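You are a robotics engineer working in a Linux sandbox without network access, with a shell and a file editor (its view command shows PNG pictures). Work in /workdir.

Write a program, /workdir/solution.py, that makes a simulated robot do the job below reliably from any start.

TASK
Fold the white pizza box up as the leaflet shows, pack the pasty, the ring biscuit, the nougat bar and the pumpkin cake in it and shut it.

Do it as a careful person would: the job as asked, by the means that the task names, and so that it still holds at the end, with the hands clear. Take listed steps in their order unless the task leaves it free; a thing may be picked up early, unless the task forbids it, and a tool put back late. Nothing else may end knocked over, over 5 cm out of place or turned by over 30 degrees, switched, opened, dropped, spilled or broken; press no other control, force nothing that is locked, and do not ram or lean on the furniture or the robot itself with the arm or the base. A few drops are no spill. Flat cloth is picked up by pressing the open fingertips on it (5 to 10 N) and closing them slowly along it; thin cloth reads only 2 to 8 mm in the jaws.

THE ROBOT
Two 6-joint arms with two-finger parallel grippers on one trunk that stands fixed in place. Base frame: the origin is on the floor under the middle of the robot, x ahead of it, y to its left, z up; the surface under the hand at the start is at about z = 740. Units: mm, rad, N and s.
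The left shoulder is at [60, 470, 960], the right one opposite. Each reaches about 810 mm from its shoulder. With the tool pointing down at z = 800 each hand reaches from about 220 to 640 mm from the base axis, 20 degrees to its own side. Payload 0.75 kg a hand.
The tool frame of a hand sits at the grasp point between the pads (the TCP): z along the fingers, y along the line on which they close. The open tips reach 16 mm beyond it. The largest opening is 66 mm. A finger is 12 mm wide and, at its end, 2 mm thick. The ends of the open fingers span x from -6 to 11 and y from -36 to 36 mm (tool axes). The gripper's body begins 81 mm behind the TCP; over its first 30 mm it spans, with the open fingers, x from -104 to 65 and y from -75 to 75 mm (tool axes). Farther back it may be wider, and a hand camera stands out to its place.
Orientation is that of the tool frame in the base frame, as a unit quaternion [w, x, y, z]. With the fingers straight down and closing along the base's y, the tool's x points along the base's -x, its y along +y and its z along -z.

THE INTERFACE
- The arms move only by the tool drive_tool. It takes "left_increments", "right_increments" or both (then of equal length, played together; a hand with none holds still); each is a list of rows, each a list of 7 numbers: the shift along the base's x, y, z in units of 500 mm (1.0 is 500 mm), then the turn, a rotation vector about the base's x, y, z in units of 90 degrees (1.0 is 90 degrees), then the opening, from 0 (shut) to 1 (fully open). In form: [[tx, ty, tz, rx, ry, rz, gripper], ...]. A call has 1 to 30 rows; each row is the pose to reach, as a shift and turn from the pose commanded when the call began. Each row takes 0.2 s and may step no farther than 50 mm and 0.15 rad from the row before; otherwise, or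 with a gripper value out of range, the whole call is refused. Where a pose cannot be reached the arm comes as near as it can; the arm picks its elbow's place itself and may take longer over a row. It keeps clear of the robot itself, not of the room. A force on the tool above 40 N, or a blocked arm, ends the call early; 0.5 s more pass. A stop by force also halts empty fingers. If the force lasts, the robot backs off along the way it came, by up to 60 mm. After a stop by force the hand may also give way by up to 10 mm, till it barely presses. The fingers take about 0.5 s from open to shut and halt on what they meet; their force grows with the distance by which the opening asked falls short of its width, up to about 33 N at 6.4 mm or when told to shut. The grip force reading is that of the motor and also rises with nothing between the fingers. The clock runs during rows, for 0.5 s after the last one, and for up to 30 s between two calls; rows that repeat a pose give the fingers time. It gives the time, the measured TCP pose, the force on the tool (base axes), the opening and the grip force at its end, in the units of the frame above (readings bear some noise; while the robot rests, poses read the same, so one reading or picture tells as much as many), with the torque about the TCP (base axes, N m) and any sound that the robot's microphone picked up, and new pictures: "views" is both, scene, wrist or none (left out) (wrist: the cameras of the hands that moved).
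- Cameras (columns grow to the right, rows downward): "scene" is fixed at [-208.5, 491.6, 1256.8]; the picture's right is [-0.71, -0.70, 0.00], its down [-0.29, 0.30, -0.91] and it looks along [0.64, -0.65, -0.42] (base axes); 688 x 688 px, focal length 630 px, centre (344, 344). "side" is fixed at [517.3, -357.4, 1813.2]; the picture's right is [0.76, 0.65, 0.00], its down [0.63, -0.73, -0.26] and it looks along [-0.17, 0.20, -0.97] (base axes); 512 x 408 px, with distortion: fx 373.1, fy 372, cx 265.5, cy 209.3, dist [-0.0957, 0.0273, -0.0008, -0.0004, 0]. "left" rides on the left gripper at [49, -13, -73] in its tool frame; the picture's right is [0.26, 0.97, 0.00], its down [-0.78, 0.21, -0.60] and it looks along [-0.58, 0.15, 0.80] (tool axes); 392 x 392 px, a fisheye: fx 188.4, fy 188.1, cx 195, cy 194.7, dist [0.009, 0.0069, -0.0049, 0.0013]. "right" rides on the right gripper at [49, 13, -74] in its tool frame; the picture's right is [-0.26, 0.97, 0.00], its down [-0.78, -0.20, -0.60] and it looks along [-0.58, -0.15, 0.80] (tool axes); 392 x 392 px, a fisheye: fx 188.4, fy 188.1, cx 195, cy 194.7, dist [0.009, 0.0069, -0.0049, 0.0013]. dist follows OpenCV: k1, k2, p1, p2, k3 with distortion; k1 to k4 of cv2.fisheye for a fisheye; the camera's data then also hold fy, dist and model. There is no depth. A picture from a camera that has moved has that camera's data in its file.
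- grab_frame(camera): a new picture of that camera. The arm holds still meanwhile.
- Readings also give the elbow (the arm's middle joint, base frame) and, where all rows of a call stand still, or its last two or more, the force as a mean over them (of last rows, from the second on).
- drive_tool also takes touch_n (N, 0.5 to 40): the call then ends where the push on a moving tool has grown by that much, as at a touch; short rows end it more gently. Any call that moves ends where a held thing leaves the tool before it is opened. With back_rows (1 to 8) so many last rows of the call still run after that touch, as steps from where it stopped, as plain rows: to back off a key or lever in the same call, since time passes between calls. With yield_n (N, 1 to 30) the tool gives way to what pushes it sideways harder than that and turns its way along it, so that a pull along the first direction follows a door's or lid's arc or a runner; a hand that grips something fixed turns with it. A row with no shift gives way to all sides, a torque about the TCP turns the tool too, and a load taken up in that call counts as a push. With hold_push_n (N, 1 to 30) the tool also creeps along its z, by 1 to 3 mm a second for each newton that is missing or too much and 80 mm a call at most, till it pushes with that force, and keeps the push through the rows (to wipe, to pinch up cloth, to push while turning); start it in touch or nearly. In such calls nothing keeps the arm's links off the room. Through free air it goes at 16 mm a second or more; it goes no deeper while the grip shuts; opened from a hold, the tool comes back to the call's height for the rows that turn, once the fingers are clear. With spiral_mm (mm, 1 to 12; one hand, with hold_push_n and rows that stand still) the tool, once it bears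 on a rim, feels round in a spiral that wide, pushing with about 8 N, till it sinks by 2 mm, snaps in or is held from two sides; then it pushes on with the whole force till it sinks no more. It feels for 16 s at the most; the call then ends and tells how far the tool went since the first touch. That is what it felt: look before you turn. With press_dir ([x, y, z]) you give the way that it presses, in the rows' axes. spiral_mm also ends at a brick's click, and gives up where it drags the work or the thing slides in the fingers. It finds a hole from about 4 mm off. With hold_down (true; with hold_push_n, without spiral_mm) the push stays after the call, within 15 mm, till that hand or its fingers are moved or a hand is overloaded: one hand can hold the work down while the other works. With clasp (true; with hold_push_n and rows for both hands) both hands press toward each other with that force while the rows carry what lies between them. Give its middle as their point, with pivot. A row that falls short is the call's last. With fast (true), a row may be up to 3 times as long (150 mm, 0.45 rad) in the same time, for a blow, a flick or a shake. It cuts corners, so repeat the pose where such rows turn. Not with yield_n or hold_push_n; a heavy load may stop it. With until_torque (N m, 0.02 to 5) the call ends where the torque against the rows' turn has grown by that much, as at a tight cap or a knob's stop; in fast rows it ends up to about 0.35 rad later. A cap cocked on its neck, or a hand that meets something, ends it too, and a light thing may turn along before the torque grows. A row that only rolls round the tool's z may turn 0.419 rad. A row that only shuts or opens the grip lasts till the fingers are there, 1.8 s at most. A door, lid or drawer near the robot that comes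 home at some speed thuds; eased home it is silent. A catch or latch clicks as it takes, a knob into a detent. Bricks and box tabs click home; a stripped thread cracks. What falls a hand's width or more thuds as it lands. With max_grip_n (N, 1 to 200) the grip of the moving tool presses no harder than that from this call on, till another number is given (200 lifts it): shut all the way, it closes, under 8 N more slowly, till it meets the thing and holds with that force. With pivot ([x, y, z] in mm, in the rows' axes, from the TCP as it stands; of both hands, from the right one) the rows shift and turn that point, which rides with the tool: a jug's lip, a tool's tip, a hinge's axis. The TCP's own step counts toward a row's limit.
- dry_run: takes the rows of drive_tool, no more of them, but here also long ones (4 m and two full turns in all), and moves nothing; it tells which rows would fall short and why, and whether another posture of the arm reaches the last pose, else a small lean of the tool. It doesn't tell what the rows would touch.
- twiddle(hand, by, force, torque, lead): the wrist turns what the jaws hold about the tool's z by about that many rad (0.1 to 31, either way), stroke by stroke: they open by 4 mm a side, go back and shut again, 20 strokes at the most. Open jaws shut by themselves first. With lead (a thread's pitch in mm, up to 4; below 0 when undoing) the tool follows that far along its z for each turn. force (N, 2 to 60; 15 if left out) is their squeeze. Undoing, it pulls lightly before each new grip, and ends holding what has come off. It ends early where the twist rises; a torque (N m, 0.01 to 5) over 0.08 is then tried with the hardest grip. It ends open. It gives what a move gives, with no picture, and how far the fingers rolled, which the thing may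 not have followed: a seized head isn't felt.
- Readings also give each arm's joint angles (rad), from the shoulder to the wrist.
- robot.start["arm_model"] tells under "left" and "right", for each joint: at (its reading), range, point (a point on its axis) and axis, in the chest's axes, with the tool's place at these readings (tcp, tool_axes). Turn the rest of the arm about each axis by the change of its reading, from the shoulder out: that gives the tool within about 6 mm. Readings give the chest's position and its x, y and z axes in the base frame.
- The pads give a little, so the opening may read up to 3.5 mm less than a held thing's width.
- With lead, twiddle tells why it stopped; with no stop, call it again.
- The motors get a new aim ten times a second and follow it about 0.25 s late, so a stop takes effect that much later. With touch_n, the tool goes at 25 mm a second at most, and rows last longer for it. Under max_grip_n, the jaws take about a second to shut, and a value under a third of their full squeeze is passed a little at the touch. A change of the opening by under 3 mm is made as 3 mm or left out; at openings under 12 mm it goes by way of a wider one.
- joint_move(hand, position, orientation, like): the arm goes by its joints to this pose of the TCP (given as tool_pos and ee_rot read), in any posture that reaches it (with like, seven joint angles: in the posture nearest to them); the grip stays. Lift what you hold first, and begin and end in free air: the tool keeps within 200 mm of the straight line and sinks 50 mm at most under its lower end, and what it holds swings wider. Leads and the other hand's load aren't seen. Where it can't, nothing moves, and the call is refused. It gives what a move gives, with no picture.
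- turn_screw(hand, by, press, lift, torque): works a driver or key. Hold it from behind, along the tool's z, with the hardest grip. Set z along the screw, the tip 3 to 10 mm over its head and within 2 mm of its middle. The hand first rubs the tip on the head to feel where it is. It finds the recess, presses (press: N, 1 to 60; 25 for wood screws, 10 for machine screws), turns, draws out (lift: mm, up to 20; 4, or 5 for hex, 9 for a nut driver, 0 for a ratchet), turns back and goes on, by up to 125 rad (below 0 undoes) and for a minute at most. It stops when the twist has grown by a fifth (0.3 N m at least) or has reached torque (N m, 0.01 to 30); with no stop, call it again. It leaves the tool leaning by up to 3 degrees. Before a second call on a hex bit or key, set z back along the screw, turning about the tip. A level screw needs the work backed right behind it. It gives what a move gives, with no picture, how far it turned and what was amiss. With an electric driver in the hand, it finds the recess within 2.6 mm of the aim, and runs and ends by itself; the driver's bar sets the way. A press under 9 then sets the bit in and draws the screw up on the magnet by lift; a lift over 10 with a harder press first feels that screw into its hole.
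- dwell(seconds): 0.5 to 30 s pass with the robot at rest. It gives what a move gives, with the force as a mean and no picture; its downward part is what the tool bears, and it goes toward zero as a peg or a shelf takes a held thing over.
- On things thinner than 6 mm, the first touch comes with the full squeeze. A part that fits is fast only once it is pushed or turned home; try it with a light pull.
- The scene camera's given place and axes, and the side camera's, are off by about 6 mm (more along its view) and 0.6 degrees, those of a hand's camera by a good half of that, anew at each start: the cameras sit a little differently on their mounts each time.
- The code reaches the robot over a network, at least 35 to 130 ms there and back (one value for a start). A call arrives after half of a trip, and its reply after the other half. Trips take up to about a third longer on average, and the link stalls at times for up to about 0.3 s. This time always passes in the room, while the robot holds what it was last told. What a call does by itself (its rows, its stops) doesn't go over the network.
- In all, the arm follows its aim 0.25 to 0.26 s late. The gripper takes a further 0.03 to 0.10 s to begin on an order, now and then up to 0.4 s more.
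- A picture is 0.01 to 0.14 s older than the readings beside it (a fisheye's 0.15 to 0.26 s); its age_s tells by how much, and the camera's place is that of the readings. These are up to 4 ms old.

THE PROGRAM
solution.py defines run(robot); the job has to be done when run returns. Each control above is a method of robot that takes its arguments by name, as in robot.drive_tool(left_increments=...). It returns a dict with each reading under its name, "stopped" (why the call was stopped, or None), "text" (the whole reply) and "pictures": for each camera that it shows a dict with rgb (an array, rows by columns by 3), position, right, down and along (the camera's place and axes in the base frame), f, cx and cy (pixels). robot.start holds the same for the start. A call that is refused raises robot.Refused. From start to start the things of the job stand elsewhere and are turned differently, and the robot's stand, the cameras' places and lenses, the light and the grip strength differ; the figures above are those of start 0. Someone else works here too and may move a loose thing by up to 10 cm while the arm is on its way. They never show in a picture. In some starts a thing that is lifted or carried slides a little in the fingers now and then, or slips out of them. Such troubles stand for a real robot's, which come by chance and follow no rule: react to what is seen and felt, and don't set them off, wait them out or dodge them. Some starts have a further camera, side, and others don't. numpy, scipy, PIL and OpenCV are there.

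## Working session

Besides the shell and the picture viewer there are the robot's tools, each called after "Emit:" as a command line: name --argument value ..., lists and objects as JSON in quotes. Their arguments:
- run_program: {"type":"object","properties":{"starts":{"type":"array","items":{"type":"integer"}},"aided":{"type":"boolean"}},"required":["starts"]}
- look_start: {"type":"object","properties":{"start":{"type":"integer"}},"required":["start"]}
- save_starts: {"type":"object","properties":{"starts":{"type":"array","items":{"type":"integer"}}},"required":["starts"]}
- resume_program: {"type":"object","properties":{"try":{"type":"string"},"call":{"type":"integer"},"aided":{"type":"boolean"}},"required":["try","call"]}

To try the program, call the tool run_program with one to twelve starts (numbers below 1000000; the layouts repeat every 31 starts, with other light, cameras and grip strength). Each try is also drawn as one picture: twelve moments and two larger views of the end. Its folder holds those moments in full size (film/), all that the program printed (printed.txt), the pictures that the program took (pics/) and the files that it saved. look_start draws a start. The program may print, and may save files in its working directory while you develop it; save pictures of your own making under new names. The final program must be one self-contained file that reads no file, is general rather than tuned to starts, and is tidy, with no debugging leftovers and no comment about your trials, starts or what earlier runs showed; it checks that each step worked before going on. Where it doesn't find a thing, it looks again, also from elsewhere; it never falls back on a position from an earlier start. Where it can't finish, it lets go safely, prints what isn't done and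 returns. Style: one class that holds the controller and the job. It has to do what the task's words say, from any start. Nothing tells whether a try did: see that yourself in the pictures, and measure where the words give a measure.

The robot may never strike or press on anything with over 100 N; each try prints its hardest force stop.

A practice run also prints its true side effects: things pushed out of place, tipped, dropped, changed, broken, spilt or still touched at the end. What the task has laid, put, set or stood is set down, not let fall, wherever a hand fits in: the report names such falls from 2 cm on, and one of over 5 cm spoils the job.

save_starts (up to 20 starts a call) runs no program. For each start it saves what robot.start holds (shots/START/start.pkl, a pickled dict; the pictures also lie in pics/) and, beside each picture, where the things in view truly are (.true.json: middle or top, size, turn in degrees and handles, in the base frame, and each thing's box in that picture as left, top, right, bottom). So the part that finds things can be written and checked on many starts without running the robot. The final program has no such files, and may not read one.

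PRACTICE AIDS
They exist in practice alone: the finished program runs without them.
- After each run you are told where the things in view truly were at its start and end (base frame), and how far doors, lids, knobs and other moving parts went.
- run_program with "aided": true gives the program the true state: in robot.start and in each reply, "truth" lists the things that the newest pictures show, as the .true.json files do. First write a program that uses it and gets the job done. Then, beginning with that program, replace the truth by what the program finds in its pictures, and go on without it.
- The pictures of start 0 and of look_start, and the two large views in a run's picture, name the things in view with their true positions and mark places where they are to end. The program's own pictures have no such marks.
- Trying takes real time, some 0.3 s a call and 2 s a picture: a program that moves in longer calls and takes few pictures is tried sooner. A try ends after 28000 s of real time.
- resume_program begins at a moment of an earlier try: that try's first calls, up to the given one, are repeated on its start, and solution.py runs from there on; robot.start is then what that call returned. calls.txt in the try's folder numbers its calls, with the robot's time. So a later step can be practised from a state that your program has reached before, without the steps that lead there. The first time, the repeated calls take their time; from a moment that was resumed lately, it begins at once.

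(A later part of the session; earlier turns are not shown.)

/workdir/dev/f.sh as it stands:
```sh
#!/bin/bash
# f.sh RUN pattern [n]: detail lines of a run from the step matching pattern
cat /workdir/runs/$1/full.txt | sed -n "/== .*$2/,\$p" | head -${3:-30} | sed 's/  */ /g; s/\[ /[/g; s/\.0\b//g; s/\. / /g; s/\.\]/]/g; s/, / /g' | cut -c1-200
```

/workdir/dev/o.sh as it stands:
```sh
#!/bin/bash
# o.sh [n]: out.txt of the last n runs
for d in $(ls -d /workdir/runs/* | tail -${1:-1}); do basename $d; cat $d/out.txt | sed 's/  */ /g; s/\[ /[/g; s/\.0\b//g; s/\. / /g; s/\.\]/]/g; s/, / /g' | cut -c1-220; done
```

Emit:
run_program --starts '[1,11,17,30,5,8,22]' --aided true

```text
start 1: the program ran to its end; ended at 1734 s after 750 calls; force stops 1, the hardest at 41 N; side effects: none; picture: runs/093_start1/film.png
truly, at the start (base frame, mm): white pizza box middle [369.0, -197.0, 741.0], turned 172.0 degrees; pasty middle [497.0, 80.0, 754.0], turned -160.0 degrees; white pizza box inside top [369.0, -199.0, 742.0], turned 172.0 degrees; ring biscuit middle [487.0, 157.0, 753.0], turned -164.0 degrees; nougat bar middle [452.0, 218.0, 753.0], turned -167.0 degrees; pumpkin cake middle [446.0, 276.0, 754.0], turned -162.0 degrees; white pizza box front wall middle [385.0, -77.0, 741.0], turned to -0.0 degrees (shut 90.0, open 0.0); white pizza box wall top middle [389.0, -49.0, 741.0], turned to -0.0 degrees (shut 90.0, open 0.0); white pizza box right front ear middle [270.0, -61.0, 741.0], turned to -0.0 degrees (shut 90.0, open 0.0); white pizza box inner wall middle [393.0, -22.0, 741.0], turned to 0.0 degrees (shut 90.0, open 0.0); baking sheet middle [470.0, 175.0, 744.0], turned -164.0 degrees; white pizza box right side middle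 [253.0, -181.0, 741.0], turned to 0.0 degrees (shut 90.0, open 0.0); white pizza box left front ear middle [501.0, -92.0, 741.0], turned to -0.0 degrees (shut 90.0, open 0.0); white pizza box left side middle [484.0, -213.0, 741.0], turned to 0.0 degrees (shut 90.0, open 0.0); white pizza box back wall middle [352.0, -317.0, 741.0], turned to -0.0 degrees (shut 90.0, open 0.0); white pizza box right back ear middle [237.0, -301.0, 741.0], turned to 0.0 degrees (shut 90.0, open 0.0)
truly, at the end (base frame, mm): white pizza box middle [404.0, -192.0, 741.0], turned -175.0 degrees; pasty middle [451.0, -227.0, 753.0], turned 92.0 degrees; white pizza box inside top [404.0, -193.0, 742.0], turned -175.0 degrees; ring biscuit middle [379.0, -151.0, 751.0], turned 149.0 degrees; nougat bar middle [373.0, -236.0, 751.0], turned 94.0 degrees; pumpkin cake middle [438.0, -146.0, 752.0], turned -85.0 degrees; white pizza box lid middle [407.0, -225.0, 851.0], turned to 57.4 degrees (shut 90.0, open 0.0); white pizza box back wall middle [413.0, -290.0, 766.0], turned to 81.9 degrees (shut 90.0, open 0.0); white pizza box left back ear middle [476.0, -279.0, 767.0], turned to 89.0 degrees (shut 90.0, open 0.0); white pizza box right back ear middle [349.0, -290.0, 767.0], turned to 89.1 degrees (shut 90.0, open 0.0); white pizza box left lid wing middle [491.0, -201.0, 838.0], turned to 93.4 degrees (shut 90.0, open 0.0); white pizza box right lid wing middle [319.0, -217.0, 838.0], turned to 90.4 degrees (shut 90.0, open 0.0); white pizza box lid flap middle [399.0, -135.0, 907.0], turned to 48.8 degrees (shut 90.0, open 0.0); white pizza box left side middle [495.0, -183.0, 767.0], turned to 89.1 degrees (shut 90.0, open 0.0); white pizza box right side middle [313.0, -200.0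, 767.0], turned to 89.2 degrees (shut 90.0, open 0.0); box leaflet middle [626.0, -268.0, 873.0], turned -93.0 degrees
truly, parts that move: white pizza box front wall turns from 90 (shut) to 0 (open) degrees: -0 at the start, -0.1 to 90.5 on the way, 89.4 at the end; white pizza box wall top turns from 90 (shut) to 0 (open) degrees: -0 at the start, -0 to 148.1 on the way, 88.1 at the end; white pizza box right front ear turns from 90 (shut) to 0 (open) degrees: -0 at the start, -1 to 152.4 on the way, 89.6 at the end; white pizza box inner wall turns from 90 (shut) to 0 (open) degrees: 0 at the start, -1.2 to 105.8 on the way, 91.1 at the end; white pizza box right side turns from 90 (shut) to 0 (open) degrees: 0 at the start, 0 to 136 on the way, 89.2 at the end; white pizza box left front ear turns from 90 (shut) to 0 (open) degrees: -0 at the start, -7.7 to 147.1 on the way, 89.6 at the end; white pizza box left side turns from 90 (shut) to 0 (open) degrees: 0 at the start, 0 to 139.6 on the way, 89.1 at the end; white pizza box back wall turns from 90 (shut) to 0 (open) degrees: -0 at the start, -3 to 90.7 on the way, 81.9 at the end

start 11: the program ran to its end; ended at 1891 s after 818 calls; force stops 1, the hardest at 47 N; side effects: none; picture: runs/093_start11/film.png
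truly, at the start (base frame, mm): white pizza box middle [346.0, -313.0, 741.0], turned -161.0 degrees; pasty middle [348.0, 168.0, 754.0], turned 47.0 degrees; white pizza box inside top [347.0, -314.0, 742.0], turned -161.0 degrees; ring biscuit middle [392.0, 104.0, 753.0], turned 43.0 degrees; nougat bar middle [451.0, 67.0, 753.0], turned 40.0 degrees; pumpkin cake middle [484.0, 17.0, 754.0], turned 45.0 degrees; white pizza box left front ear middle [416.0, -159.0, 741.0], turned to -0.0 degrees (shut 90.0, open 0.0); white pizza box front wall middle [307.0, -199.0, 741.0], turned to -0.0 degrees (shut 90.0, open 0.0); white pizza box wall top middle [297.0, -172.0, 741.0], turned to -0.0 degrees (shut 90.0, open 0.0); white pizza box inner wall middle [288.0, -146.0, 741.0], turned to 0.0 degrees (shut 90.0, open 0.0); white pizza box left side middle [456.0, -275.0, 741.0], turned to 0.0 degrees (shut 90.0, open 0.0); white pizza box right front ear middle [196.0, -236.0, 741.0], turned to -0.0 degrees (shut 90.0, open 0.0); white pizza box right side middle [236.0, -351.0, 741.0], turned to 0.0 degrees (shut 90.0, open 0.0); baking sheet middle [416.0, 96.0, 744.0], turned 43.0 degrees; white pizza box left back ear middle [496.0, -388.0, 741.0], turned to 0.0 degrees (shut 90.0, open 0.0); white pizza box back wall middle [386.0, -427.0, 741.0], turned to -0.0 degrees (shut 90.0, open 0.0)
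truly, at the end (base frame, mm): white pizza box middle [396.0, -190.0, 741.0], turned -176.0 degrees; pasty middle [433.0, -230.0, 753.0], turned 93.0 degrees; white pizza box inside top [396.0, -192.0, 742.0], turned -176.0 degrees; ring biscuit middle [367.0, -159.0, 751.0], turned 14.0 degrees; nougat bar middle [365.0, -236.0, 751.0], turned 94.0 degrees; pumpkin cake middle [431.0, -154.0, 752.0], turned 93.0 degrees; white pizza box back wall middle [402.0, -286.0, 767.0], turned to 89.8 degrees (shut 90.0, open 0.0); white pizza box left back ear middle [466.0, -279.0, 767.0], turned to 89.6 degrees (shut 90.0, open 0.0); white pizza box right back ear middle [338.0, -287.0, 767.0], turned to 89.6 degrees (shut 90.0, open 0.0); white pizza box lid middle [397.0, -195.0, 789.0], turned to 92.2 degrees (shut 90.0, open 0.0); white pizza box left lid wing middle [481.0, -187.0, 768.0], turned to 96.4 degrees (shut 90.0, open 0.0); white pizza box left side middle [488.0, -185.0, 767.0], turned to 89.4 degrees (shut 90.0, open 0.0); white pizza box right lid wing middle [309.0, -198.0, 768.0], turned to 89.8 degrees (shut 90.0, open 0.0); white pizza box right side middle [305.0, -196.0, 767.0], turned to 89.4 degrees (shut 90.0, open 0.0); box leaflet middle [648.0, -393.0, 873.0], turned -83.0 degrees; white pizza box wall top middle [390.0, -98.0, 792.0], turned to 89.4 degrees (shut 90.0, open 0.0)
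truly, parts that move: white pizza box left front ear turns from 90 (shut) to 0 (open) degrees: -0 at the start, -0.3 to 145.1 on the way, 89.6 at the end; white pizza box front wall turns from 90 (shut) to 0 (open) degrees: -0 at the start, -0.1 to 90.5 on the way, 89.4 at the end; white pizza box wall top turns from 90 (shut) to 0 (open) degrees: -0 at the start, -0 to 149.9 on the way, 89.4 at the end; white pizza box inner wall turns from 90 (shut) to 0 (open) degrees: 0 at the start, -1.2 to 106 on the way, 90 at the end; white pizza box left side turns from 90 (shut) to 0 (open) degrees: 0 at the start, 0 to 135.5 on the way, 89.4 at the end; white pizza box right front ear turns from 90 (shut) to 0 (open) degrees: -0 at the start, -6.4 to 152.9 on the way, 89.6 at the end; white pizza box right side turns from 90 (shut) to 0 (open) degrees: 0 at the start, 0 to 138.9 on the way, 89.4 at the end; white pizza box left back ear turns from 90 (shut) to 0 (open) degrees: 0 at the start, -0.3 to 171.1 on the way, 89.6 at the end

start 17: the program ran to its end; ended at 1989 s after 837 calls; force stops 3, the hardest at 58 N; side effects: none; picture: runs/093_start17/film.png
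truly, at the start (base frame, mm): white pizza box middle [353.0, -249.0, 741.0], turned 173.0 degrees; pasty middle [558.0, 237.0, 754.0], turned -66.0 degrees; white pizza box inside top [353.0, -250.0, 742.0], turned 173.0 degrees; ring biscuit middle [482.0, 222.0, 753.0], turned -70.0 degrees; nougat bar middle [424.0, 182.0, 753.0], turned -73.0 degrees; pumpkin cake middle [366.0, 172.0, 754.0], turned -68.0 degrees; white pizza box right front ear middle [252.0, -114.0, 741.0], turned to -0.0 degrees (shut 90.0, open 0.0); baking sheet middle [465.0, 203.0, 744.0], turned -70.0 degrees; white pizza box wall top middle [371.0, -101.0, 741.0], turned to -0.0 degrees (shut 90.0, open 0.0); white pizza box front wall middle [368.0, -129.0, 741.0], turned to -0.0 degrees (shut 90.0, open 0.0); white pizza box inner wall middle [374.0, -73.0, 741.0], turned to 0.0 degrees (shut 90.0, open 0.0); white pizza box right side middle [237.0, -235.0, 741.0], turned to 0.0 degrees (shut 90.0, open 0.0); white pizza box left front ear middle [483.0, -142.0, 741.0], turned to -0.0 degrees (shut 90.0, open 0.0); white pizza box left side middle [469.0, -263.0, 741.0], turned to 0.0 degrees (shut 90.0, open 0.0); white pizza box right back ear middle [223.0, -355.0, 741.0], turned to 0.0 degrees (shut 90.0, open 0.0); box leaflet middle [616.0, -167.0, 873.0], turned -99.0 degrees
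truly, at the end (base frame, mm): white pizza box middle [315.0, -34.0, 741.0], turned -170.0 degrees; pasty middle [357.0, -71.0, 753.0], turned -81.0 degrees; white pizza box inside top [315.0, -36.0, 742.0], turned -170.0 degrees; ring biscuit middle [286.0, -4.0, 751.0], turned -120.0 degrees; nougat bar middle [286.0, -73.0, 751.0], turned 95.0 degrees; pumpkin cake middle [346.0, 2.0, 752.0], turned 100.0 degrees; white pizza box back wall middle [332.0, -129.0, 767.0], turned to 89.1 degrees (shut 90.0, open 0.0); white pizza box right back ear middle [268.0, -136.0, 767.0], turned to 91.5 degrees (shut 90.0, open 0.0); white pizza box left back ear middle [394.0, -114.0, 767.0], turned to 91.3 degrees (shut 90.0, open 0.0); white pizza box lid middle [315.0, -39.0, 789.0], turned to 92.9 degrees (shut 90.0, open 0.0); white pizza box left lid wing middle [399.0, -21.0, 768.0], turned to 94.6 degrees (shut 90.0, open 0.0); white pizza box right lid wing middle [229.0, -52.0, 768.0], turned to 90.1 degrees (shut 90.0, open 0.0); white pizza box right side middle [225.0, -51.0, 767.0], turned to 89.5 degrees (shut 90.0, open 0.0); white pizza box left side middle [405.0, -18.0, 767.0], turned to 89.5 degrees (shut 90.0, open 0.0); white pizza box wall top middle [298.0, 57.0, 792.0], turned to 87.4 degrees (shut 90.0, open 0.0); white pizza box lid flap middle [299.0, 50.0, 764.0], turned to 87.2 degrees (shut 90.0, open 0.0)
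truly, parts that move: white pizza box right front ear turns from 90 (shut) to 0 (open) degrees: -0 at the start, -1.1 to 151.3 on the way, 89.6 at the end; white pizza box wall top turns from 90 (shut) to 0 (open) degrees: -0 at the start, -0 to 149.8 on the way, 87.4 at the end; white pizza box front wall turns from 90 (shut) to 0 (open) degrees: -0 at the start, -0.1 to 90.6 on the way, 89.4 at the end; white pizza box inner wall turns from 90 (shut) to 0 (open) degrees: 0 at the start, -1.2 to 106.1 on the way, 91.8 at the end; white pizza box right side turns from 90 (shut) to 0 (open) degrees: 0 at the start, 0 to 136 on the way, 89.5 at the end; white pizza box left front ear turns from 90 (shut) to 0 (open) degrees: -0 at the start, -3 to 146.1 on the way, 89.6 at the end; white pizza box left side turns from 90 (shut) to 0 (open) degrees: 0 at the start, 0 to 137.2 on the way, 89.5 at the end; white pizza box right back ear turns from 90 (shut) to 0 (open) degrees: 0 at the start, -1 to 152.7 on the way, 91.5 at the end

start 30: the program ran to its end; ended at 1306 s after 568 calls; force stops 1, the hardest at 50 N; side effects: none; picture: runs/093_start30/film.png
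truly, at the start (base frame, mm): white pizza box middle [329.0, -325.0, 741.0], turned 156.0 degrees; pasty middle [337.0, 61.0, 754.0], turned 99.0 degrees; white pizza box inside top [329.0, -326.0, 742.0], turned 156.0 degrees; ring biscuit middle [415.0, 55.0, 753.0], turned 95.0 degrees; nougat bar middle [481.0, 79.0, 753.0], turned 92.0 degrees; pumpkin cake middle [540.0, 74.0, 754.0], turned 97.0 degrees; box leaflet middle [654.0, -363.0, 873.0], turned -102.0 degrees; baking sheet middle [436.0, 69.0, 744.0], turned 95.0 degrees; white pizza box left side middle [436.0, -372.0, 741.0], turned to 0.0 degrees (shut 90.0, open 0.0); white pizza box left front ear middle [485.0, -260.0, 741.0], turned to -0.0 degrees (shut 90.0, open 0.0); white pizza box left back ear middle [387.0, -482.0, 741.0], turned to 0.0 degrees (shut 90.0, open 0.0); white pizza box front wall middle [378.0, -214.0, 741.0], turned to -0.0 degrees (shut 90.0, open 0.0); white pizza box back wall middle [280.0, -435.0, 741.0], turned to -0.0 degrees (shut 90.0, open 0.0); white pizza box inner wall middle [401.0, -163.0, 741.0], turned to -0.0 degrees (shut 90.0, open 0.0); white pizza box wall top middle [390.0, -188.0, 741.0], turned to -0.0 degrees (shut 90.0, open 0.0); white pizza box right front ear middle [272.0, -166.0, 741.0], turned to -0.0 degrees (shut 90.0, open 0.0)
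truly, at the end (base frame, mm): white pizza box middle [385.0, -204.0, 741.0], turned 176.0 degrees; pasty middle [337.0, 61.0, 754.0], turned 99.0 degrees; white pizza box inside top [385.0, -205.0, 743.0], turned 176.0 degrees; ring biscuit middle [415.0, 55.0, 753.0], turned 95.0 degrees; nougat bar middle [481.0, 79.0, 753.0], turned 92.0 degrees; pumpkin cake middle [540.0, 74.0, 754.0], turned 97.0 degrees; white pizza box wall top middle [392.0, -111.0, 792.0], turned to 89.7 degrees (shut 90.0, open 0.0); white pizza box left front ear middle [454.0, -116.0, 767.0], turned to 89.6 degrees (shut 90.0, open 0.0); white pizza box front wall middle [392.0, -108.0, 767.0], turned to 89.4 degrees (shut 90.0, open 0.0); white pizza box inner wall middle [392.0, -114.0, 767.0], turned to 89.5 degrees (shut 90.0, open 0.0); white pizza box left side middle [476.0, -211.0, 767.0], turned to 89.2 degrees (shut 90.0, open 0.0); white pizza box right front ear middle [330.0, -106.0, 767.0], turned to 89.6 degrees (shut 90.0, open 0.0); white pizza box right side middle [294.0, -197.0, 767.0], turned to 89.2 degrees (shut 90.0, open 0.0); white pizza box left back ear middle [442.0, -303.0, 767.0], turned to 85.3 degrees (shut 90.0, open 0.0); baking sheet middle [436.0, 69.0, 744.0], turned 95.0 degrees; white pizza box right back ear middle [314.0, -295.0, 767.0], turned to 81.7 degrees (shut 90.0, open 0.0)
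truly, parts that move: white pizza box left side turns from 90 (shut) to 0 (open) degrees: 0 at the start, 0 to 137.1 on the way, 89.2 at the end; white pizza box left front ear turns from 90 (shut) to 0 (open) degrees: -0 at the start, -2.9 to 146.9 on the way, 89.6 at the end; white pizza box left back ear turns from 90 (shut) to 0 (open) degrees: 0 at the start, -2.9 to 148.6 on the way, 85.3 at the end; white pizza box front wall turns from 90 (shut) to 0 (open) degrees: -0 at the start, -0.1 to 90.6 on the way, 89.4 at the end; white pizza box back wall turns from 90 (shut) to 0 (open) degrees: -0 at the start, -3 to 0.6 on the way, 0 at the end; white pizza box inner wall turns from 90 (shut) to 0 (open) degrees: -0 at the start, -1.3 to 108.3 on the way, 89.5 at the end; white pizza box wall top turns from 90 (shut) to 0 (open) degrees: -0 at the start, -0 to 142.7 on the way, 89.7 at the end; white pizza box right front ear turns from 90 (shut) to 0 (open) degrees: -0 at the start, -10.4 to 152.8 on the way, 89.6 at the end

start 5: the program ran to its end; ended at 1242 s after 536 calls; force stops 0; side effects: none; picture: runs/093_start5/film.png
truly, at the start (base frame, mm): white pizza box middle [442.0, -278.0, 741.0], turned 165.0 degrees; pasty middle [562.0, 67.0, 754.0], turned -94.0 degrees; white pizza box inside top [442.0, -279.0, 742.0], turned 165.0 degrees; ring biscuit middle [488.0, 89.0, 753.0], turned -98.0 degrees; nougat bar middle [418.0, 81.0, 753.0], turned -101.0 degrees; pumpkin cake middle [362.0, 98.0, 754.0], turned -96.0 degrees; white pizza box right side middle [329.0, -248.0, 741.0], turned to 0.0 degrees (shut 90.0, open 0.0); white pizza box right front ear middle [361.0, -130.0, 741.0], turned to -0.0 degrees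 (shut 90.0, open 0.0); white pizza box front wall middle [473.0, -161.0, 741.0], turned to -0.0 degrees (shut 90.0, open 0.0); white pizza box wall top middle [480.0, -134.0, 741.0], turned to -0.0 degrees (shut 90.0, open 0.0); white pizza box right back ear middle [299.0, -365.0, 741.0], turned to 0.0 degrees (shut 90.0, open 0.0); white pizza box inner wall middle [487.0, -107.0, 741.0], turned to 0.0 degrees (shut 90.0, open 0.0); white pizza box back wall middle [411.0, -395.0, 741.0], turned to -0.0 degrees (shut 90.0, open 0.0); baking sheet middle [464.0, 80.0, 744.0], turned -98.0 degrees; white pizza box left side middle [555.0, -308.0, 741.0], turned to 0.0 degrees (shut 90.0, open 0.0); white pizza box left front ear middle [586.0, -190.0, 741.0], turned to -0.0 degrees (shut 90.0, open 0.0)
truly, at the end (base frame, mm): white pizza box middle [400.0, -200.0, 741.0], turned 178.0 degrees; pasty middle [562.0, 67.0, 754.0], turned -94.0 degrees; white pizza box inside top [400.0, -202.0, 743.0], turned 178.0 degrees; ring biscuit middle [488.0, 89.0, 753.0], turned -98.0 degrees; nougat bar middle [418.0, 81.0, 753.0], turned -101.0 degrees; pumpkin cake middle [362.0, 98.0, 754.0], turned -96.0 degrees; white pizza box wall top middle [404.0, -107.0, 792.0], turned to 94.6 degrees (shut 90.0, open 0.0); white pizza box left front ear middle [466.0, -110.0, 767.0], turned to 89.6 degrees (shut 90.0, open 0.0); white pizza box front wall middle [404.0, -105.0, 767.0], turned to 89.5 degrees (shut 90.0, open 0.0); white pizza box inner wall middle [404.0, -111.0, 766.0], turned to 84.6 degrees (shut 90.0, open 0.0); white pizza box left side middle [491.0, -204.0, 767.0], turned to 89.6 degrees (shut 90.0, open 0.0); white pizza box right front ear middle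 [342.0, -105.0, 767.0], turned to 89.6 degrees (shut 90.0, open 0.0); white pizza box right side middle [309.0, -197.0, 767.0], turned to 89.6 degrees (shut 90.0, open 0.0); white pizza box left back ear middle [460.0, -297.0, 767.0], turned to 86.8 degrees (shut 90.0, open 0.0); baking sheet middle [464.0, 80.0, 744.0], turned -98.0 degrees; white pizza box right back ear middle [332.0, -295.0, 767.0], turned to 80.4 degrees (shut 90.0, open 0.0)
truly, parts that move: white pizza box right side turns from 90 (shut) to 0 (open) degrees: 0 at the start, 0 to 136.5 on the way, 89.6 at the end; white pizza box right front ear turns from 90 (shut) to 0 (open) degrees: -0 at the start, -1.8 to 152.5 on the way, 89.6 at the end; white pizza box front wall turns from 90 (shut) to 0 (open) degrees: -0 at the start, -0.1 to 90.8 on the way, 89.5 at the end; white pizza box wall top turns from 90 (shut) to 0 (open) degrees: -0 at the start, -0 to 141 on the way, 94.6 at the end; white pizza box right back ear turns from 90 (shut) to 0 (open) degrees: 0 at the start, -1.8 to 142.1 on the way, 80.4 at the end; white pizza box inner wall turns from 90 (shut) to 0 (open) degrees: 0 at the start, -1.2 to 107 on the way, 84.6 at the end; white pizza box back wall turns from 90 (shut) to 0 (open) degrees: -0 at the start, -3 to 1.2 on the way, -0.7 at the end; white pizza box left side turns from 90 (shut) to 0 (open) degrees: 0 at the start, 0 to 140.9 on the way, 89.6 at the end

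start 8: the program ran to its end; ended at 1738 s after 730 calls; force stops 1, the hardest at 42 N; side effects: none; picture: runs/093_start8/film.png
truly, at the start (base frame, mm): white pizza box middle [334.0, -201.0, 741.0], turned 165.0 degrees; pasty middle [378.0, 140.0, 754.0], turned -159.0 degrees; white pizza box inside top [334.0, -203.0, 742.0], turned 165.0 degrees; ring biscuit middle [368.0, 217.0, 753.0], turned -163.0 degrees; nougat bar middle [331.0, 277.0, 753.0], turned -166.0 degrees; pumpkin cake middle [324.0, 336.0, 754.0], turned -161.0 degrees; white pizza box front wall middle [365.0, -84.0, 741.0], turned to -0.0 degrees (shut 90.0, open 0.0); white pizza box wall top middle [372.0, -57.0, 741.0], turned to -0.0 degrees (shut 90.0, open 0.0); white pizza box inner wall middle [379.0, -30.0, 741.0], turned to 0.0 degrees (shut 90.0, open 0.0); white pizza box right front ear middle [252.0, -54.0, 741.0], turned to -0.0 degrees (shut 90.0, open 0.0); baking sheet middle [350.0, 235.0, 744.0], turned -163.0 degrees; white pizza box left front ear middle [477.0, -113.0, 741.0], turned to -0.0 degrees (shut 90.0, open 0.0); white pizza box right side middle [221.0, -172.0, 741.0], turned to 0.0 degrees (shut 90.0, open 0.0); white pizza box left side middle [447.0, -231.0, 741.0], turned to 0.0 degrees (shut 90.0, open 0.0); white pizza box back wall middle [303.0, -318.0, 741.0], turned to -0.0 degrees (shut 90.0, open 0.0); white pizza box right back ear middle [191.0, -288.0, 741.0], turned to 0.0 degrees (shut 90.0, open 0.0)
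truly, at the end (base frame, mm): white pizza box middle [366.0, -247.0, 741.0], turned -176.0 degrees; pasty middle [378.0, 140.0, 754.0], turned -159.0 degrees; white pizza box inside top [366.0, -249.0, 743.0], turned -176.0 degrees; ring biscuit middle [368.0, 217.0, 753.0], turned -163.0 degrees; nougat bar middle [331.0, 277.0, 753.0], turned -166.0 degrees; pumpkin cake middle [324.0, 336.0, 754.0], turned -161.0 degrees; white pizza box inner wall middle [353.0, -78.0, 759.0], turned to 38.9 degrees (shut 90.0, open 0.0); white pizza box left front ear middle [428.0, -148.0, 773.0], turned to 86.4 degrees (shut 90.0, open 0.0); white pizza box right front ear middle [293.0, -159.0, 770.0], turned to 88.3 degrees (shut 90.0, open 0.0); white pizza box wall top middle [355.0, -99.0, 742.0], turned to 5.7 degrees (shut 90.0, open 0.0); white pizza box front wall middle [357.0, -127.0, 741.0], turned to 0.0 degrees (shut 90.0, open 0.0); white pizza box right side middle [272.0, -255.0, 767.0], turned to 82.7 degrees (shut 90.0, open 0.0); white pizza box left side middle [464.0, -240.0, 766.0], turned to 74.1 degrees (shut 90.0, open 0.0); baking sheet middle [350.0, 235.0, 744.0], turned -163.0 degrees; white pizza box left back ear middle [444.0, -337.0, 773.0], turned to 84.3 degrees (shut 90.0, open 0.0); white pizza box right back ear middle [306.0, -349.0, 770.0], turned to 81.8 degrees (shut 90.0, open 0.0)
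truly, parts that move: white pizza box front wall turns from 90 (shut) to 0 (open) degrees: -0 at the start, -1.5 to 0.1 on the way, 0 at the end; white pizza box wall top turns from 90 (shut) to 0 (open) degrees: -0 at the start, -0 to 17.6 on the way, 5.7 at the end; white pizza box inner wall turns from 90 (shut) to 0 (open) degrees: 0 at the start, 0 to 66.2 on the way, 38.9 at the end; white pizza box right front ear turns from 90 (shut) to 0 (open) degrees: -0 at the start, -7.1 to 152.6 on the way, 88.3 at the end; white pizza box left front ear turns from 90 (shut) to 0 (open) degrees: -0 at the start, -11.2 to 150.1 on the way, 86.4 at the end; white pizza box right side turns from 90 (shut) to 0 (open) degrees: 0 at the start, 0 to 139.3 on the way, 82.7 at the end; white pizza box left side turns from 90 (shut) to 0 (open) degrees: 0 at the start, 0 to 141.3 on the way, 74.1 at the end; white pizza box back wall turns from 90 (shut) to 0 (open) degrees: -0 at the start, -0.4 to 0.3 on the way, -0.2 at the end

start 22: the program ran to its end; ended at 1631 s after 693 calls; force stops 0; side effects: none; picture: runs/093_start22/film.png
truly, at the start (base frame, mm): white pizza box middle [320.0, -169.0, 741.0], turned 173.0 degrees; pasty middle [456.0, 209.0, 754.0], turned -68.0 degrees; white pizza box inside top [319.0, -171.0, 742.0], turned 173.0 degrees; ring biscuit middle [379.0, 197.0, 753.0], turned -72.0 degrees; nougat bar middle [321.0, 158.0, 753.0], turned -75.0 degrees; pumpkin cake middle [262.0, 150.0, 754.0], turned -70.0 degrees; white pizza box front wall middle [334.0, -49.0, 741.0], turned to -0.0 degrees (shut 90.0, open 0.0); white pizza box wall top middle [337.0, -21.0, 741.0], turned to -0.0 degrees (shut 90.0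, open 0.0); baking sheet middle [362.0, 178.0, 744.0], turned -72.0 degrees; white pizza box inner wall middle [341.0, 6.0, 741.0], turned to 0.0 degrees (shut 90.0, open 0.0); white pizza box left front ear middle [450.0, -62.0, 741.0], turned to -0.0 degrees (shut 90.0, open 0.0); white pizza box left side middle [435.0, -183.0, 741.0], turned to 0.0 degrees (shut 90.0, open 0.0); white pizza box right front ear middle [219.0, -34.0, 741.0], turned to -0.0 degrees (shut 90.0, open 0.0); white pizza box right side middle [204.0, -155.0, 741.0], turned to 0.0 degrees (shut 90.0, open 0.0); white pizza box back wall middle [305.0, -289.0, 741.0], turned to -0.0 degrees (shut 90.0, open 0.0); white pizza box left back ear middle [421.0, -302.0, 741.0], turned to 0.0 degrees (shut 90.0, open 0.0)
truly, at the end (base frame, mm): white pizza box middle [375.0, -238.0, 741.0], turned -173.0 degrees; pasty middle [456.0, 209.0, 754.0], turned -68.0 degrees; white pizza box inside top [376.0, -239.0, 743.0], turned -173.0 degrees; ring biscuit middle [379.0, 197.0, 753.0], turned -72.0 degrees; nougat bar middle [321.0, 158.0, 753.0], turned -75.0 degrees; pumpkin cake middle [262.0, 150.0, 754.0], turned -70.0 degrees; white pizza box inner wall middle [355.0, -67.0, 756.0], turned to 30.3 degrees (shut 90.0, open 0.0); white pizza box left front ear middle [436.0, -134.0, 775.0], turned to 83.8 degrees (shut 90.0, open 0.0); white pizza box right front ear middle [292.0, -154.0, 775.0], turned to 87.8 degrees (shut 90.0, open 0.0); white pizza box wall top middle [357.0, -90.0, 741.0], turned to 4.0 degrees (shut 90.0, open 0.0); white pizza box front wall middle [361.0, -118.0, 741.0], turned to -0.0 degrees (shut 90.0, open 0.0); white pizza box left side middle [475.0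, -226.0, 765.0], turned to 70.1 degrees (shut 90.0, open 0.0); white pizza box right side middle [276.0, -250.0, 765.0], turned to 69.3 degrees (shut 90.0, open 0.0); baking sheet middle [362.0, 178.0, 744.0], turned -72.0 degrees; white pizza box left back ear middle [460.0, -323.0, 774.0], turned to 85.1 degrees (shut 90.0, open 0.0); white pizza box right back ear middle [313.0, -344.0, 774.0], turned to 79.7 degrees (shut 90.0, open 0.0)
truly, parts that move: white pizza box front wall turns from 90 (shut) to 0 (open) degrees: -0 at the start, -2 to 0.1 on the way, -0 at the end; white pizza box wall top turns from 90 (shut) to 0 (open) degrees: -0 at the start, -0 to 18 on the way, 4 at the end; white pizza box inner wall turns from 90 (shut) to 0 (open) degrees: 0 at the start, 0 to 67.7 on the way, 30.3 at the end; white pizza box left front ear turns from 90 (shut) to 0 (open) degrees: -0 at the start, -1.3 to 146.1 on the way, 83.8 at the end; white pizza box left side turns from 90 (shut) to 0 (open) degrees: 0 at the start, 0 to 136.2 on the way, 70.1 at the end; white pizza box right front ear turns from 90 (shut) to 0 (open) degrees: -0 at the start, -5.5 to 152 on the way, 87.8 at the end; white pizza box right side turns from 90 (shut) to 0 (open) degrees: 0 at the start, 0 to 138.8 on the way, 69.3 at the end; white pizza box back wall turns from 90 (shut) to 0 (open) degrees: -0 at the start, -0.2 to 0.2 on the way, -0 at the end
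```

```bash
cd /workdir; dev/o.sh 7 | grep -v -E "EarIn|Upr" | cut -c1-150
```

```text
093_start1
# cal 55 t132
# FolLefSidUp 104 t258 Ls83 Rs0 Lf-0 Rf0 Lb-0 Rb0
move [363 -201] -8 [400 -208] -8 None
# FolRigSidUp 170 t410 Ls82 Rs80 Lf-0 Rf-1 Lb-0 Rb-1
# CreTopOfFroWal 308 t750 F0 A87 B2
# FolFroWalUp 375 t904 Ls83 Rs81 Lf86 Rf89 F45 A77 B1
STOP 396 row 2 (left hand): slip
STOP 408 row 3 (right hand): slip
TEXT 422 heard: click click
# RolInnWalOve 427 t993 Ls89 Rs89 Lf90 Rf90 F90 A83 B96
move [376 -213] -8 [410 -124] -15 front wall
STOP 496 row 2 (right hand): F at 41 N 
again 496 the right hand was held up
# FolLefLidWinIn 525 t1230 K-0 L0 Lw94 Rw0 P0
move [406 -127] -15 [400 -196] 0 right side
# FolRigLidWinIn 574 t1348 K-0 L0 Lw94 Rw97 P0
# FolLidFlaIn 601 t1412 K-0 L0 Lw94 Rw97 P60
# RaiBacWal 628 t1479 K27 L-2 Lw94 Rw90 P51
move [396 -194] 1 [330 -100] 15 front wall
# BriBoxWitRea 654 t1535 K27 L-2 Lw94 Rw90 P51
# PacPumCak 669 t1561 K27 L-2 Lw94 Rw90 P51
# PacNouBar 681 t1585 K27 L-2 Lw94 Rw90 P51
# PacRinBis 693 t1606 K27 L-2 Lw94 Rw90 P51
# PacPas 709 t1638 K27 L-2 Lw94 Rw90 P51
# PutTraBac 709 t1638 K27 L-2 Lw94 Rw90 P51
move [322 -103] 16 [400 -196] 5 front wall
# ShuLid 750 t1734 K82 L57 Lw93 Rw90 P49
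093_start11
# cal 55 t134
move [346 -313] 19 [320 -208] 19 None
# FolLefSidUp 119 t291 Ls80 Rs0 Lf-0 Rf-0 Lb-0 Rb0
move [319 -230] 19 [400 -292] 0 left side
STOP 155 row 16 (right hand): slip
STOP 170 row 23 (right hand): slip
STOP 171 row 1 (right hand): F at 47 N 
again 171 the right hand was held up
# FolRigSidUp 192 t459 Ls80 Rs82 Lf-0 Rf-0 Lb-0 Rb-0
# CreTopOfFroWal 331 t806 F0 A86 B2
# FolFroWalUp 392 t940 Ls81 Rs82 Lf84 Rf89 F38 A79 B1
move [388 -300] -1 [390 -220] -1 right side
STOP 423 row 2 (left hand): slip
STOP 428 row 2 (left hand): slip
STOP 431 row 2 (left hand): slip
TEXT 446 heard: click click
# RolInnWalOve 449 t1051 Ls89 Rs89 Lf90 Rf90 F90 A84 B95
move [385 -218] -3 [350 -340] 15 front wall
# FolLefLidWinIn 544 t1287 K-0 L0 Lw97 Rw0 P0
# FolRigLidWinIn 602 t1417 K-0 L0 Lw97 Rw96 P0
# FolLidFlaIn 632 t1485 K-0 L0 Lw97 Rw96 P61
move [343 -336] 14 [400 -196] 5 front wall
# RaiBacWal 675 t1576 K26 L-2 Lw97 Rw90 P61
tray [465.3 134.9 740 ] [-18.3 128.7] [396 230.4] [402 215 744] 51
move [402 -195] 5 [340 -88] 10 front wall
# BriBoxWitRea 710 t1658 K26 L-2 Lw97 Rw90 P61
# PacPas 723 t1682 K26 L-2 Lw97 Rw90 P61
# PacRinBis 738 t1710 K26 L-2 Lw97 Rw90 P61
# PacNouBar 752 t1738 K26 L-2 Lw97 Rw90 P61
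# PacPumCak 766 t1763 K26 L-2 Lw97 Rw90 P61
move [339 -87] 10 [400 -196] 5 front wall
tray [429.8 193.6 740 ] [18.3 -128.7] [414.3 101.7] [421 89 744] 52
# PutTraBac 788 t1820 K26 L-2 Lw97 Rw90 P61
# ShuLid 818 t1891 K90 L92 Lw96 Rw90 P88
093_start17
# cal 55 t138
move [353 -249] -7 [340 -196] -7 None
# FolLefSidUp 124 t303 Ls81 Rs0 Lf-1 Rf0 Lb-1 Rb0
move [342 -209] -7 [400 -196] -7 None
# FolRigSidUp 185 t454 Ls81 Rs80 Lf-1 Rf-1 Lb-1 Rb-1
STOP 235 row 5 (right hand): F at 44 N 
again 235 the right hand was held up
move [397 -187] -13 [390 -208] -5 right side
# CreTopOfFroWal 349 t865 F0 A86 B2
move [385 -213] -4 [370 -184] -5 right side
# FolFroWalUp 415 t1018 Ls82 Rs81 Lf85 Rf88 F39 A77 B1
move [365 -188] -4 [380 -208] -5 left side
STOP 448 row 2 (left hand): slip
STOP 452 row 2 (left hand): slip
STOP 455 row 2 (left hand): slip
TEXT 472 heard: click click
# RolInnWalOve 477 t1141 Ls89 Rs89 Lf90 Rf90 F90 A83 B96
move [374 -207] -4 [400 -136] -20 front wall
# FolLefLidWinIn 574 t1380 K-0 L0 Lw96 Rw0 P0
move [391 -141] -20 [380 -196] 0 right side
# FolRigLidWinIn 625 t1503 K-0 L0 Lw95 Rw97 P0
# FolLidFlaIn 658 t1575 K-0 L0 Lw95 Rw97 P61
# RaiBacWal 692 t1653 K28 L-2 Lw95 Rw90 P59
move [376 -197] -0 [340 -88] 10 front wall
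# BriBoxWitRea 718 t1712 K28 L-2 Lw95 Rw90 P59
# PacPumCak 733 t1741 K28 L-2 Lw95 Rw90 P59
# PacNouBar 749 t1774 K28 L-2 Lw95 Rw90 P59
# PacRinBis 762 t1800 K28 L-2 Lw95 Rw90 P59
# PacPas 778 t1834 K28 L-2 Lw95 Rw90 P59
# PutTraBac 778 t1834 K28 L-2 Lw95 Rw90 P59
STOP 790 row 12 (right hand): F at 58 N 
again 790 the right hand was held up
STOP 805 row 9 (right hand): F at 43 N 
again 805 the right hand was held up
# ShuLid 837 t1989 K89 L93 Lw95 Rw90 P87
093_start22
# cal 55 t131
# FolLefSidUp 105 t256 Ls81 Rs0 Lf-1 Rf0 Lb-1 Rb0
move [315 -172] -7 [400 -196] 5 left side
STOP 148 row 1 (right hand): slip
# FolRigSidUp 176 t431 Ls80 Rs80 Lf-1 Rf-1 Lb-1 Rb-1
STOP 255 row 17 (right hand): slip
again 396 the wall top does not come up
again 546 the wall top does not come up
again 690 the wall top does not come up
TROUBLE 693 the wall top does not come up ['attempt' 'fold']
093_start30
# cal 55 t130
move [329 -325] -24 [390 -244] -24 None
move [375 -252] -24 [390 -256] -5 left side
# FolLefSidUp 131 t313 Ls81 Rs0 Lf-1 Rf0 Lb-1 Rb0
# FolRigSidUp 205 t506 Ls81 Rs84 Lf-1 Rf-1 Lb-1 Rb-1
STOP 250 row 9 (right hand): F at 50 N 
again 250 the right hand was held up
move [420 -258] -5 [390 -256] -5 right side
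# CreTopOfFroWal 356 t887 F0 A84 B2
# FolFroWalUp 408 t1010 Ls82 Rs84 Lf85 Rf89 F39 A76 B0
move [369 -277] -3 [390 -196] -3 left side
STOP 440 row 2 (left hand): slip
STOP 443 row 2 (left hand): slip
again 466 the tabs of the inner wall did not click
TEXT 468 heard: click click
STOP 496 row 7 (left hand): slip
again 516 the tabs of the inner wall did not click
STOP 544 row 5 (left hand): slip
again 565 the tabs of the inner wall did not click
TROUBLE 568 the tabs of the inner wall did not click ['attempt' 'roll_over' 'click']
093_start5
# cal 54 t132
# FolLefSidUp 108 t266 Ls84 Rs0 Lf0 Rf0 Lb0 Rb0
# FolRigSidUp 157 t392 Ls83 Rs81 Lf0 Rf-1 Lb0 Rb-1
STOP 253 row 16 (right hand): slip
# CreTopOfFroWal 307 t777 F0 A83 B7
STOP 354 row 16 (right hand): slip
# FolFroWalUp 375 t936 Ls84 Rs81 Lf86 Rf89 F37 A79 B7
move [420 -317] -15 [400 -196] -0 right side
STOP 408 row 2 (left hand): slip
again 432 the tabs of the inner wall did not click
TEXT 434 heard: click click
STOP 461 row 1 (left hand): slip
STOP 462 row 2 (left hand): slip
again 483 the tabs of the inner wall did not click
STOP 513 row 1 (left hand): slip
again 533 the tabs of the inner wall did not click
TROUBLE 536 the tabs of the inner wall did not click ['attempt' 'roll_over' 'click']
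093_start8
# cal 55 t133
move [331 -202] -15 [400 -196] -15 None
# FolLefSidUp 131 t324 Ls84 Rs0 Lf-0 Rf0 Lb-0 Rb0
# FolRigSidUp 183 t454 Ls84 Rs83 Lf-0 Rf-0 Lb-0 Rb-0
STOP 228 row 10 (right hand): F at 42 N 
again 228 the right hand was held up
move [414 -198] -17 [400 -196] 5 right side
STOP 303 row 18 (right hand): slip
again 430 the wall top does not come up
again 585 the wall top does not come up
again 727 the wall top does not come up
TROUBLE 730 the wall top does not come up ['attempt' 'fold']
```

```bash
cd /workdir; dev/f.sh 093_start22 "creasing" 26; echo; dev/f.sh 093_start8 "creasing" 14; echo; dev/f.sh 093_start5 "creasing" 14
```

```text
== creasing the top of the front wall
down 6.9 rest 0 [-8.4 0.8 1.8] [56.9 0.9 -0.5] g 65.4 0.1 F [6 7 13] F-0 A0 B0 box [399.9 -198.6] 4
close 62 [-8.2 0.7 1.6] [54.6 0.7 -0.9] g 62.8 9.3 F [6 10 17] F-0 A0 B0 box [399.8 -198.6] 4
roll 12 62.6 [-8.2 0.9 2.3] [52.4 1 14.9] g 61.9 8.8 F [5 6 17] F-0 A9 B9 box [399.8 -198.6] 4
STOP 255 row 17 (right hand): slip
roll 48 59.7 [-2.5 1.4 2.4] [32.7 1 41.1] g 52.4 0 F [-1 -1 24] F-0 A2 B13 box [399.8 -200.8] 5
down 6.9 rest 2 [-7.4 0.3 1.9] [57.8 0.4 -0.3] g 65.2 0.2 F [6 9 14] F-0 A2 B13 box [399.9 -202.1] 5
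close 61.7 [-7.4 0.2 1.5] [51.5 0.2 -0.4] g 58.9 9.9 F [0 4 17] F-0 A2 B14 box [399.9 -202.1] 5
roll 12 58.8 [-4.1 0.9 2.2] [49 0.5 13.8] g 54.4 5 F [3 6 9] F-0 A8 B26 box [400 -203.2] 5
roll 48 57.2 [-2.8 0.1 2.5] [30.9 -0.4 39.7] g 50.2 0.1 F [3 3 19] F-0 A17 B52 box [399.6 -205 ] 5
down 7 rest 4 [-5.6 -0.3 1.9] [58.4 -0.4 0.1] g 64 0 F [6 9 14] F-0 A4 B24 box [399.1 -207 ] 5
close 61.4 [-5.7 -0.6 1.7] [51.7 -0.5 0.1] g 57.4 0.1 F [8 10 16] F-0 A4 B24 box [399.1 -207 ] 5
roll 48 57.5 [-6.7 -0.7 2.4] [28.3 -0.6 41 ] g 52 0 F [5 5 18] F-0 A18 B55 box [398.9 -207.4] 5
down 7.1 rest 5 [-6.6 -0 1.8] [58.7 -0.1 -0.3] g 65.4 0.1 F [4 6 12] F-0 A5 B26 box [398 -208.6] 5
close 61.3 [-6.2 -0.2 1.7] [52.4 0 -0.5] g 58.6 0.1 F [6 8 16] F-0 A5 B26 box [398 -208.6] 5
roll 48 57.3 [-7.4 -0.5 2.3] [27.8 -0.6 41.1] g 52.4 0.1 F [2 1 21] F-0 A18 B56 box [398.1 -209 ] 5
down 7.1 rest 5 [-6.7 -0.4 1.9] [58.3 -0.6 -0.2] g 65 0 F [8 11 15] F-0 A5 B28 box [397 -210] 5
close 61.3 [-6.4 -0.5 1.7] [52.4 -0.6 -0.4] g 58.8 0.1 F [6 8 16] F-0 A5 B28 box [397 -210.2] 5
roll 48 57.2 [-7.7 -0.8 2.2] [27.3 -1 40.7] g 52 0.1 F [0 -4 24] F-0 A17 B57 box [397 -210.2] 5
down 7.1 rest 5 [-7.3 0.5 1.7] [57.5 0.9 -0.7] g 64.8 0.1 F [6 9 14] F-0 A5 B29 box [396.1 -210.2] 5
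close 61.3 [-7.2 0.7 1.9] [50.7 1.3 -0.1] g 58 0 F [7 8 16] F-0 A5 B29 box [396.1 -210.2] 5
roll 48 57.2 [-6.9 0.2 2.5] [27.9 0.3 41 ] g 51.9 0 F [3 -1 24] F-0 A15 B59 box [396 -210.8] 5
down 7.1 rest 5 [-6.4 0.1 1.7] [57.8 0.2 -0.2] g 64.3 0.2 F [8 11 15] F-0 A5 B30 box [396 -211] 5
close 61.3 [-6.7 -0 1.6] [51.1 0.1 -0.4] g 57.8 0.1 F [7 10 16] F-0 A5 B30 box [396 -211] 5
roll 48 57.2 [-7.3 -0.4 2.4] [27.2 -0.5 40.5] g 51.4 0.1 F [2 -0 22] F-0 A12 B62 box [395.9 -211.2] 5
down 7.2 rest 6 [-7.1 -0.3 1.8] [57.9 -0.3 -0.4] g 65 0 F [4 6 13] F-0 A6 B34 box [395.4 -211.4] 5

== creasing the top of the front wall
move [414 -198] -17 [400 -196] 5 right side
down 6.9 rest 0 [-7.5 0 2.7] [57.6 0.3 0.5] g 65.1 0 F [7 10 16] F-0 A0 B-0 box [401 -196.7] 4
close 61.9 [-7.8 -0.3 2.7] [54.6 -0.2 0.7] g 62.4 7.8 F [8 12 16] F-0 A1 B0 box [401 -196.5] 4
roll 12 62.2 [-7.7 -0.2 3 ] [52.5 0.1 15.9] g 61.6 8.8 F [6 8 16] F-0 A9 B9 box [401 -196.7] 4
roll 48 59.4 [-3.3 0.3 3.3] [32.3 0.1 42.5] g 53 0 F [6 4 18] F-0 A2 B8 box [400.9 -198.9] 4
down 6.9 rest 2 [-6.5 0.1 2.8] [59 0.3 0.7] g 65.5 0 F [3 5 12] F-0 A2 B8 box [400.8 -200.1] 5
close 61.7 [-6.1 0.1 2.6] [54 0.2 1 ] g 60.1 8.7 F [6 10 16] F-0 A2 B9 box [400.8 -200.1] 5
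roll 12 60 [-6.5 0.1 2.9] [51 0.3 15.4] g 58.9 9.5 F [7 9 17] F-0 A9 B20 box [400.9 -200.2] 5
STOP 303 row 18 (right hand): slip
roll 48 57.9 [-3.6 0.6 3.6] [31 0.4 41.8] g 51.5 0.1 F [5 7 21] F-0 A16 B51 box [400.8 -201.5] 5
down 7 rest 4 [-7.3 1.6 2.9] [58.6 1.8 0.5] g 65.9 0 F [7 9 15] F-0 A4 B24 box [400 -202.8] 5
close 61.4 [-7 1.7 2.5] [51.4 2 0.2] g 58.5 3 F [6 7 17] F-0 A4 B24 box [400 -202.6] 5
roll 48 57.5 [-8.2 1.5 3.2] [27.1 1.6 41.8] g 52.3 0 F [1 -3 22] F-0 A18 B57 box [400 -202.6] 5

== creasing the top of the front wall
down 6.9 rest 0 [-7 -0.6 2.8] [58 -0.4 0.7] g 65.1 0 F [9 8 15] F-0 A0 B-0 box [439.2 -286 ] -16
close 62 [-6.9 -0.6 2.8] [54.6 -0.4 0.9] g 61.6 9.5 F [8 9 18] F-0 A1 B0 box [439.2 -286 ] -16
roll 12 61.4 [-7.1 -0.6 3 ] [52.3 -0.4 15.9] g 60.8 9.6 F [8 5 18] F-0 A9 B9 box [439.2 -286 ] -16
roll 48 59 [-8.4 -0.8 3.8] [30 -0.6 45.8] g 56.9 1.5 F [2 3 22] F-0 A44 B15 box [439 -286] -16
down 9.2 rest 17 [-9.2 -0.5 2.7] [56.6 -0.4 0.5] g 65.9 0.1 F [10 8 15] F-0 A17 B-1 box [438.3 -286.5] -16
close 59.8 [-9.2 -0.5 2.7] [51.3 -0.4 0.6] g 60.5 3.5 F [8 9 16] F-0 A17 B-1 box [438.3 -286.3] -16
STOP 253 row 16 (right hand): slip
roll 48 54.4 [0.9 -0.3 4.2] [34.3 -0.8 40.8] g 49.5 0 F [-0 2 26] F-0 A48 B15 box [434.3 -295.8] -16
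down 10.1 rest 20 [-11.2 0.2 2.7] [53.4 0.3 0.6] g 64.7 0 F [8 6 13] F-0 A20 B5 box [435 -295.9] -16
close 59.4 [-10.6 -0.2 2.6] [47.5 -0.1 1.2] g 58.1 7 F [8 7 16] F-0 A21 B5 box [434.9 -296 ] -16
roll 48 52.6 [-8.2 2.1 3.4] [22.7 2.1 37.5] g 46 0.2 F [7 6 19] F-0 A70 B15 box [434.3 -296.4] -16
down 16 rest 33 [-17.1 0.1 2.7] [47.5 0.3 0.4] g 64.7 0.1 F [3 3 12] F-0 A33 B7 box [433.1 -299.4] -16
close 57.8 [-16.8 0.5 2.7] [37.7 0.8 0.7] g 54.6 0 F [2 4 16] F-0 A35 B7 box [433.1 -298.8] -16
```

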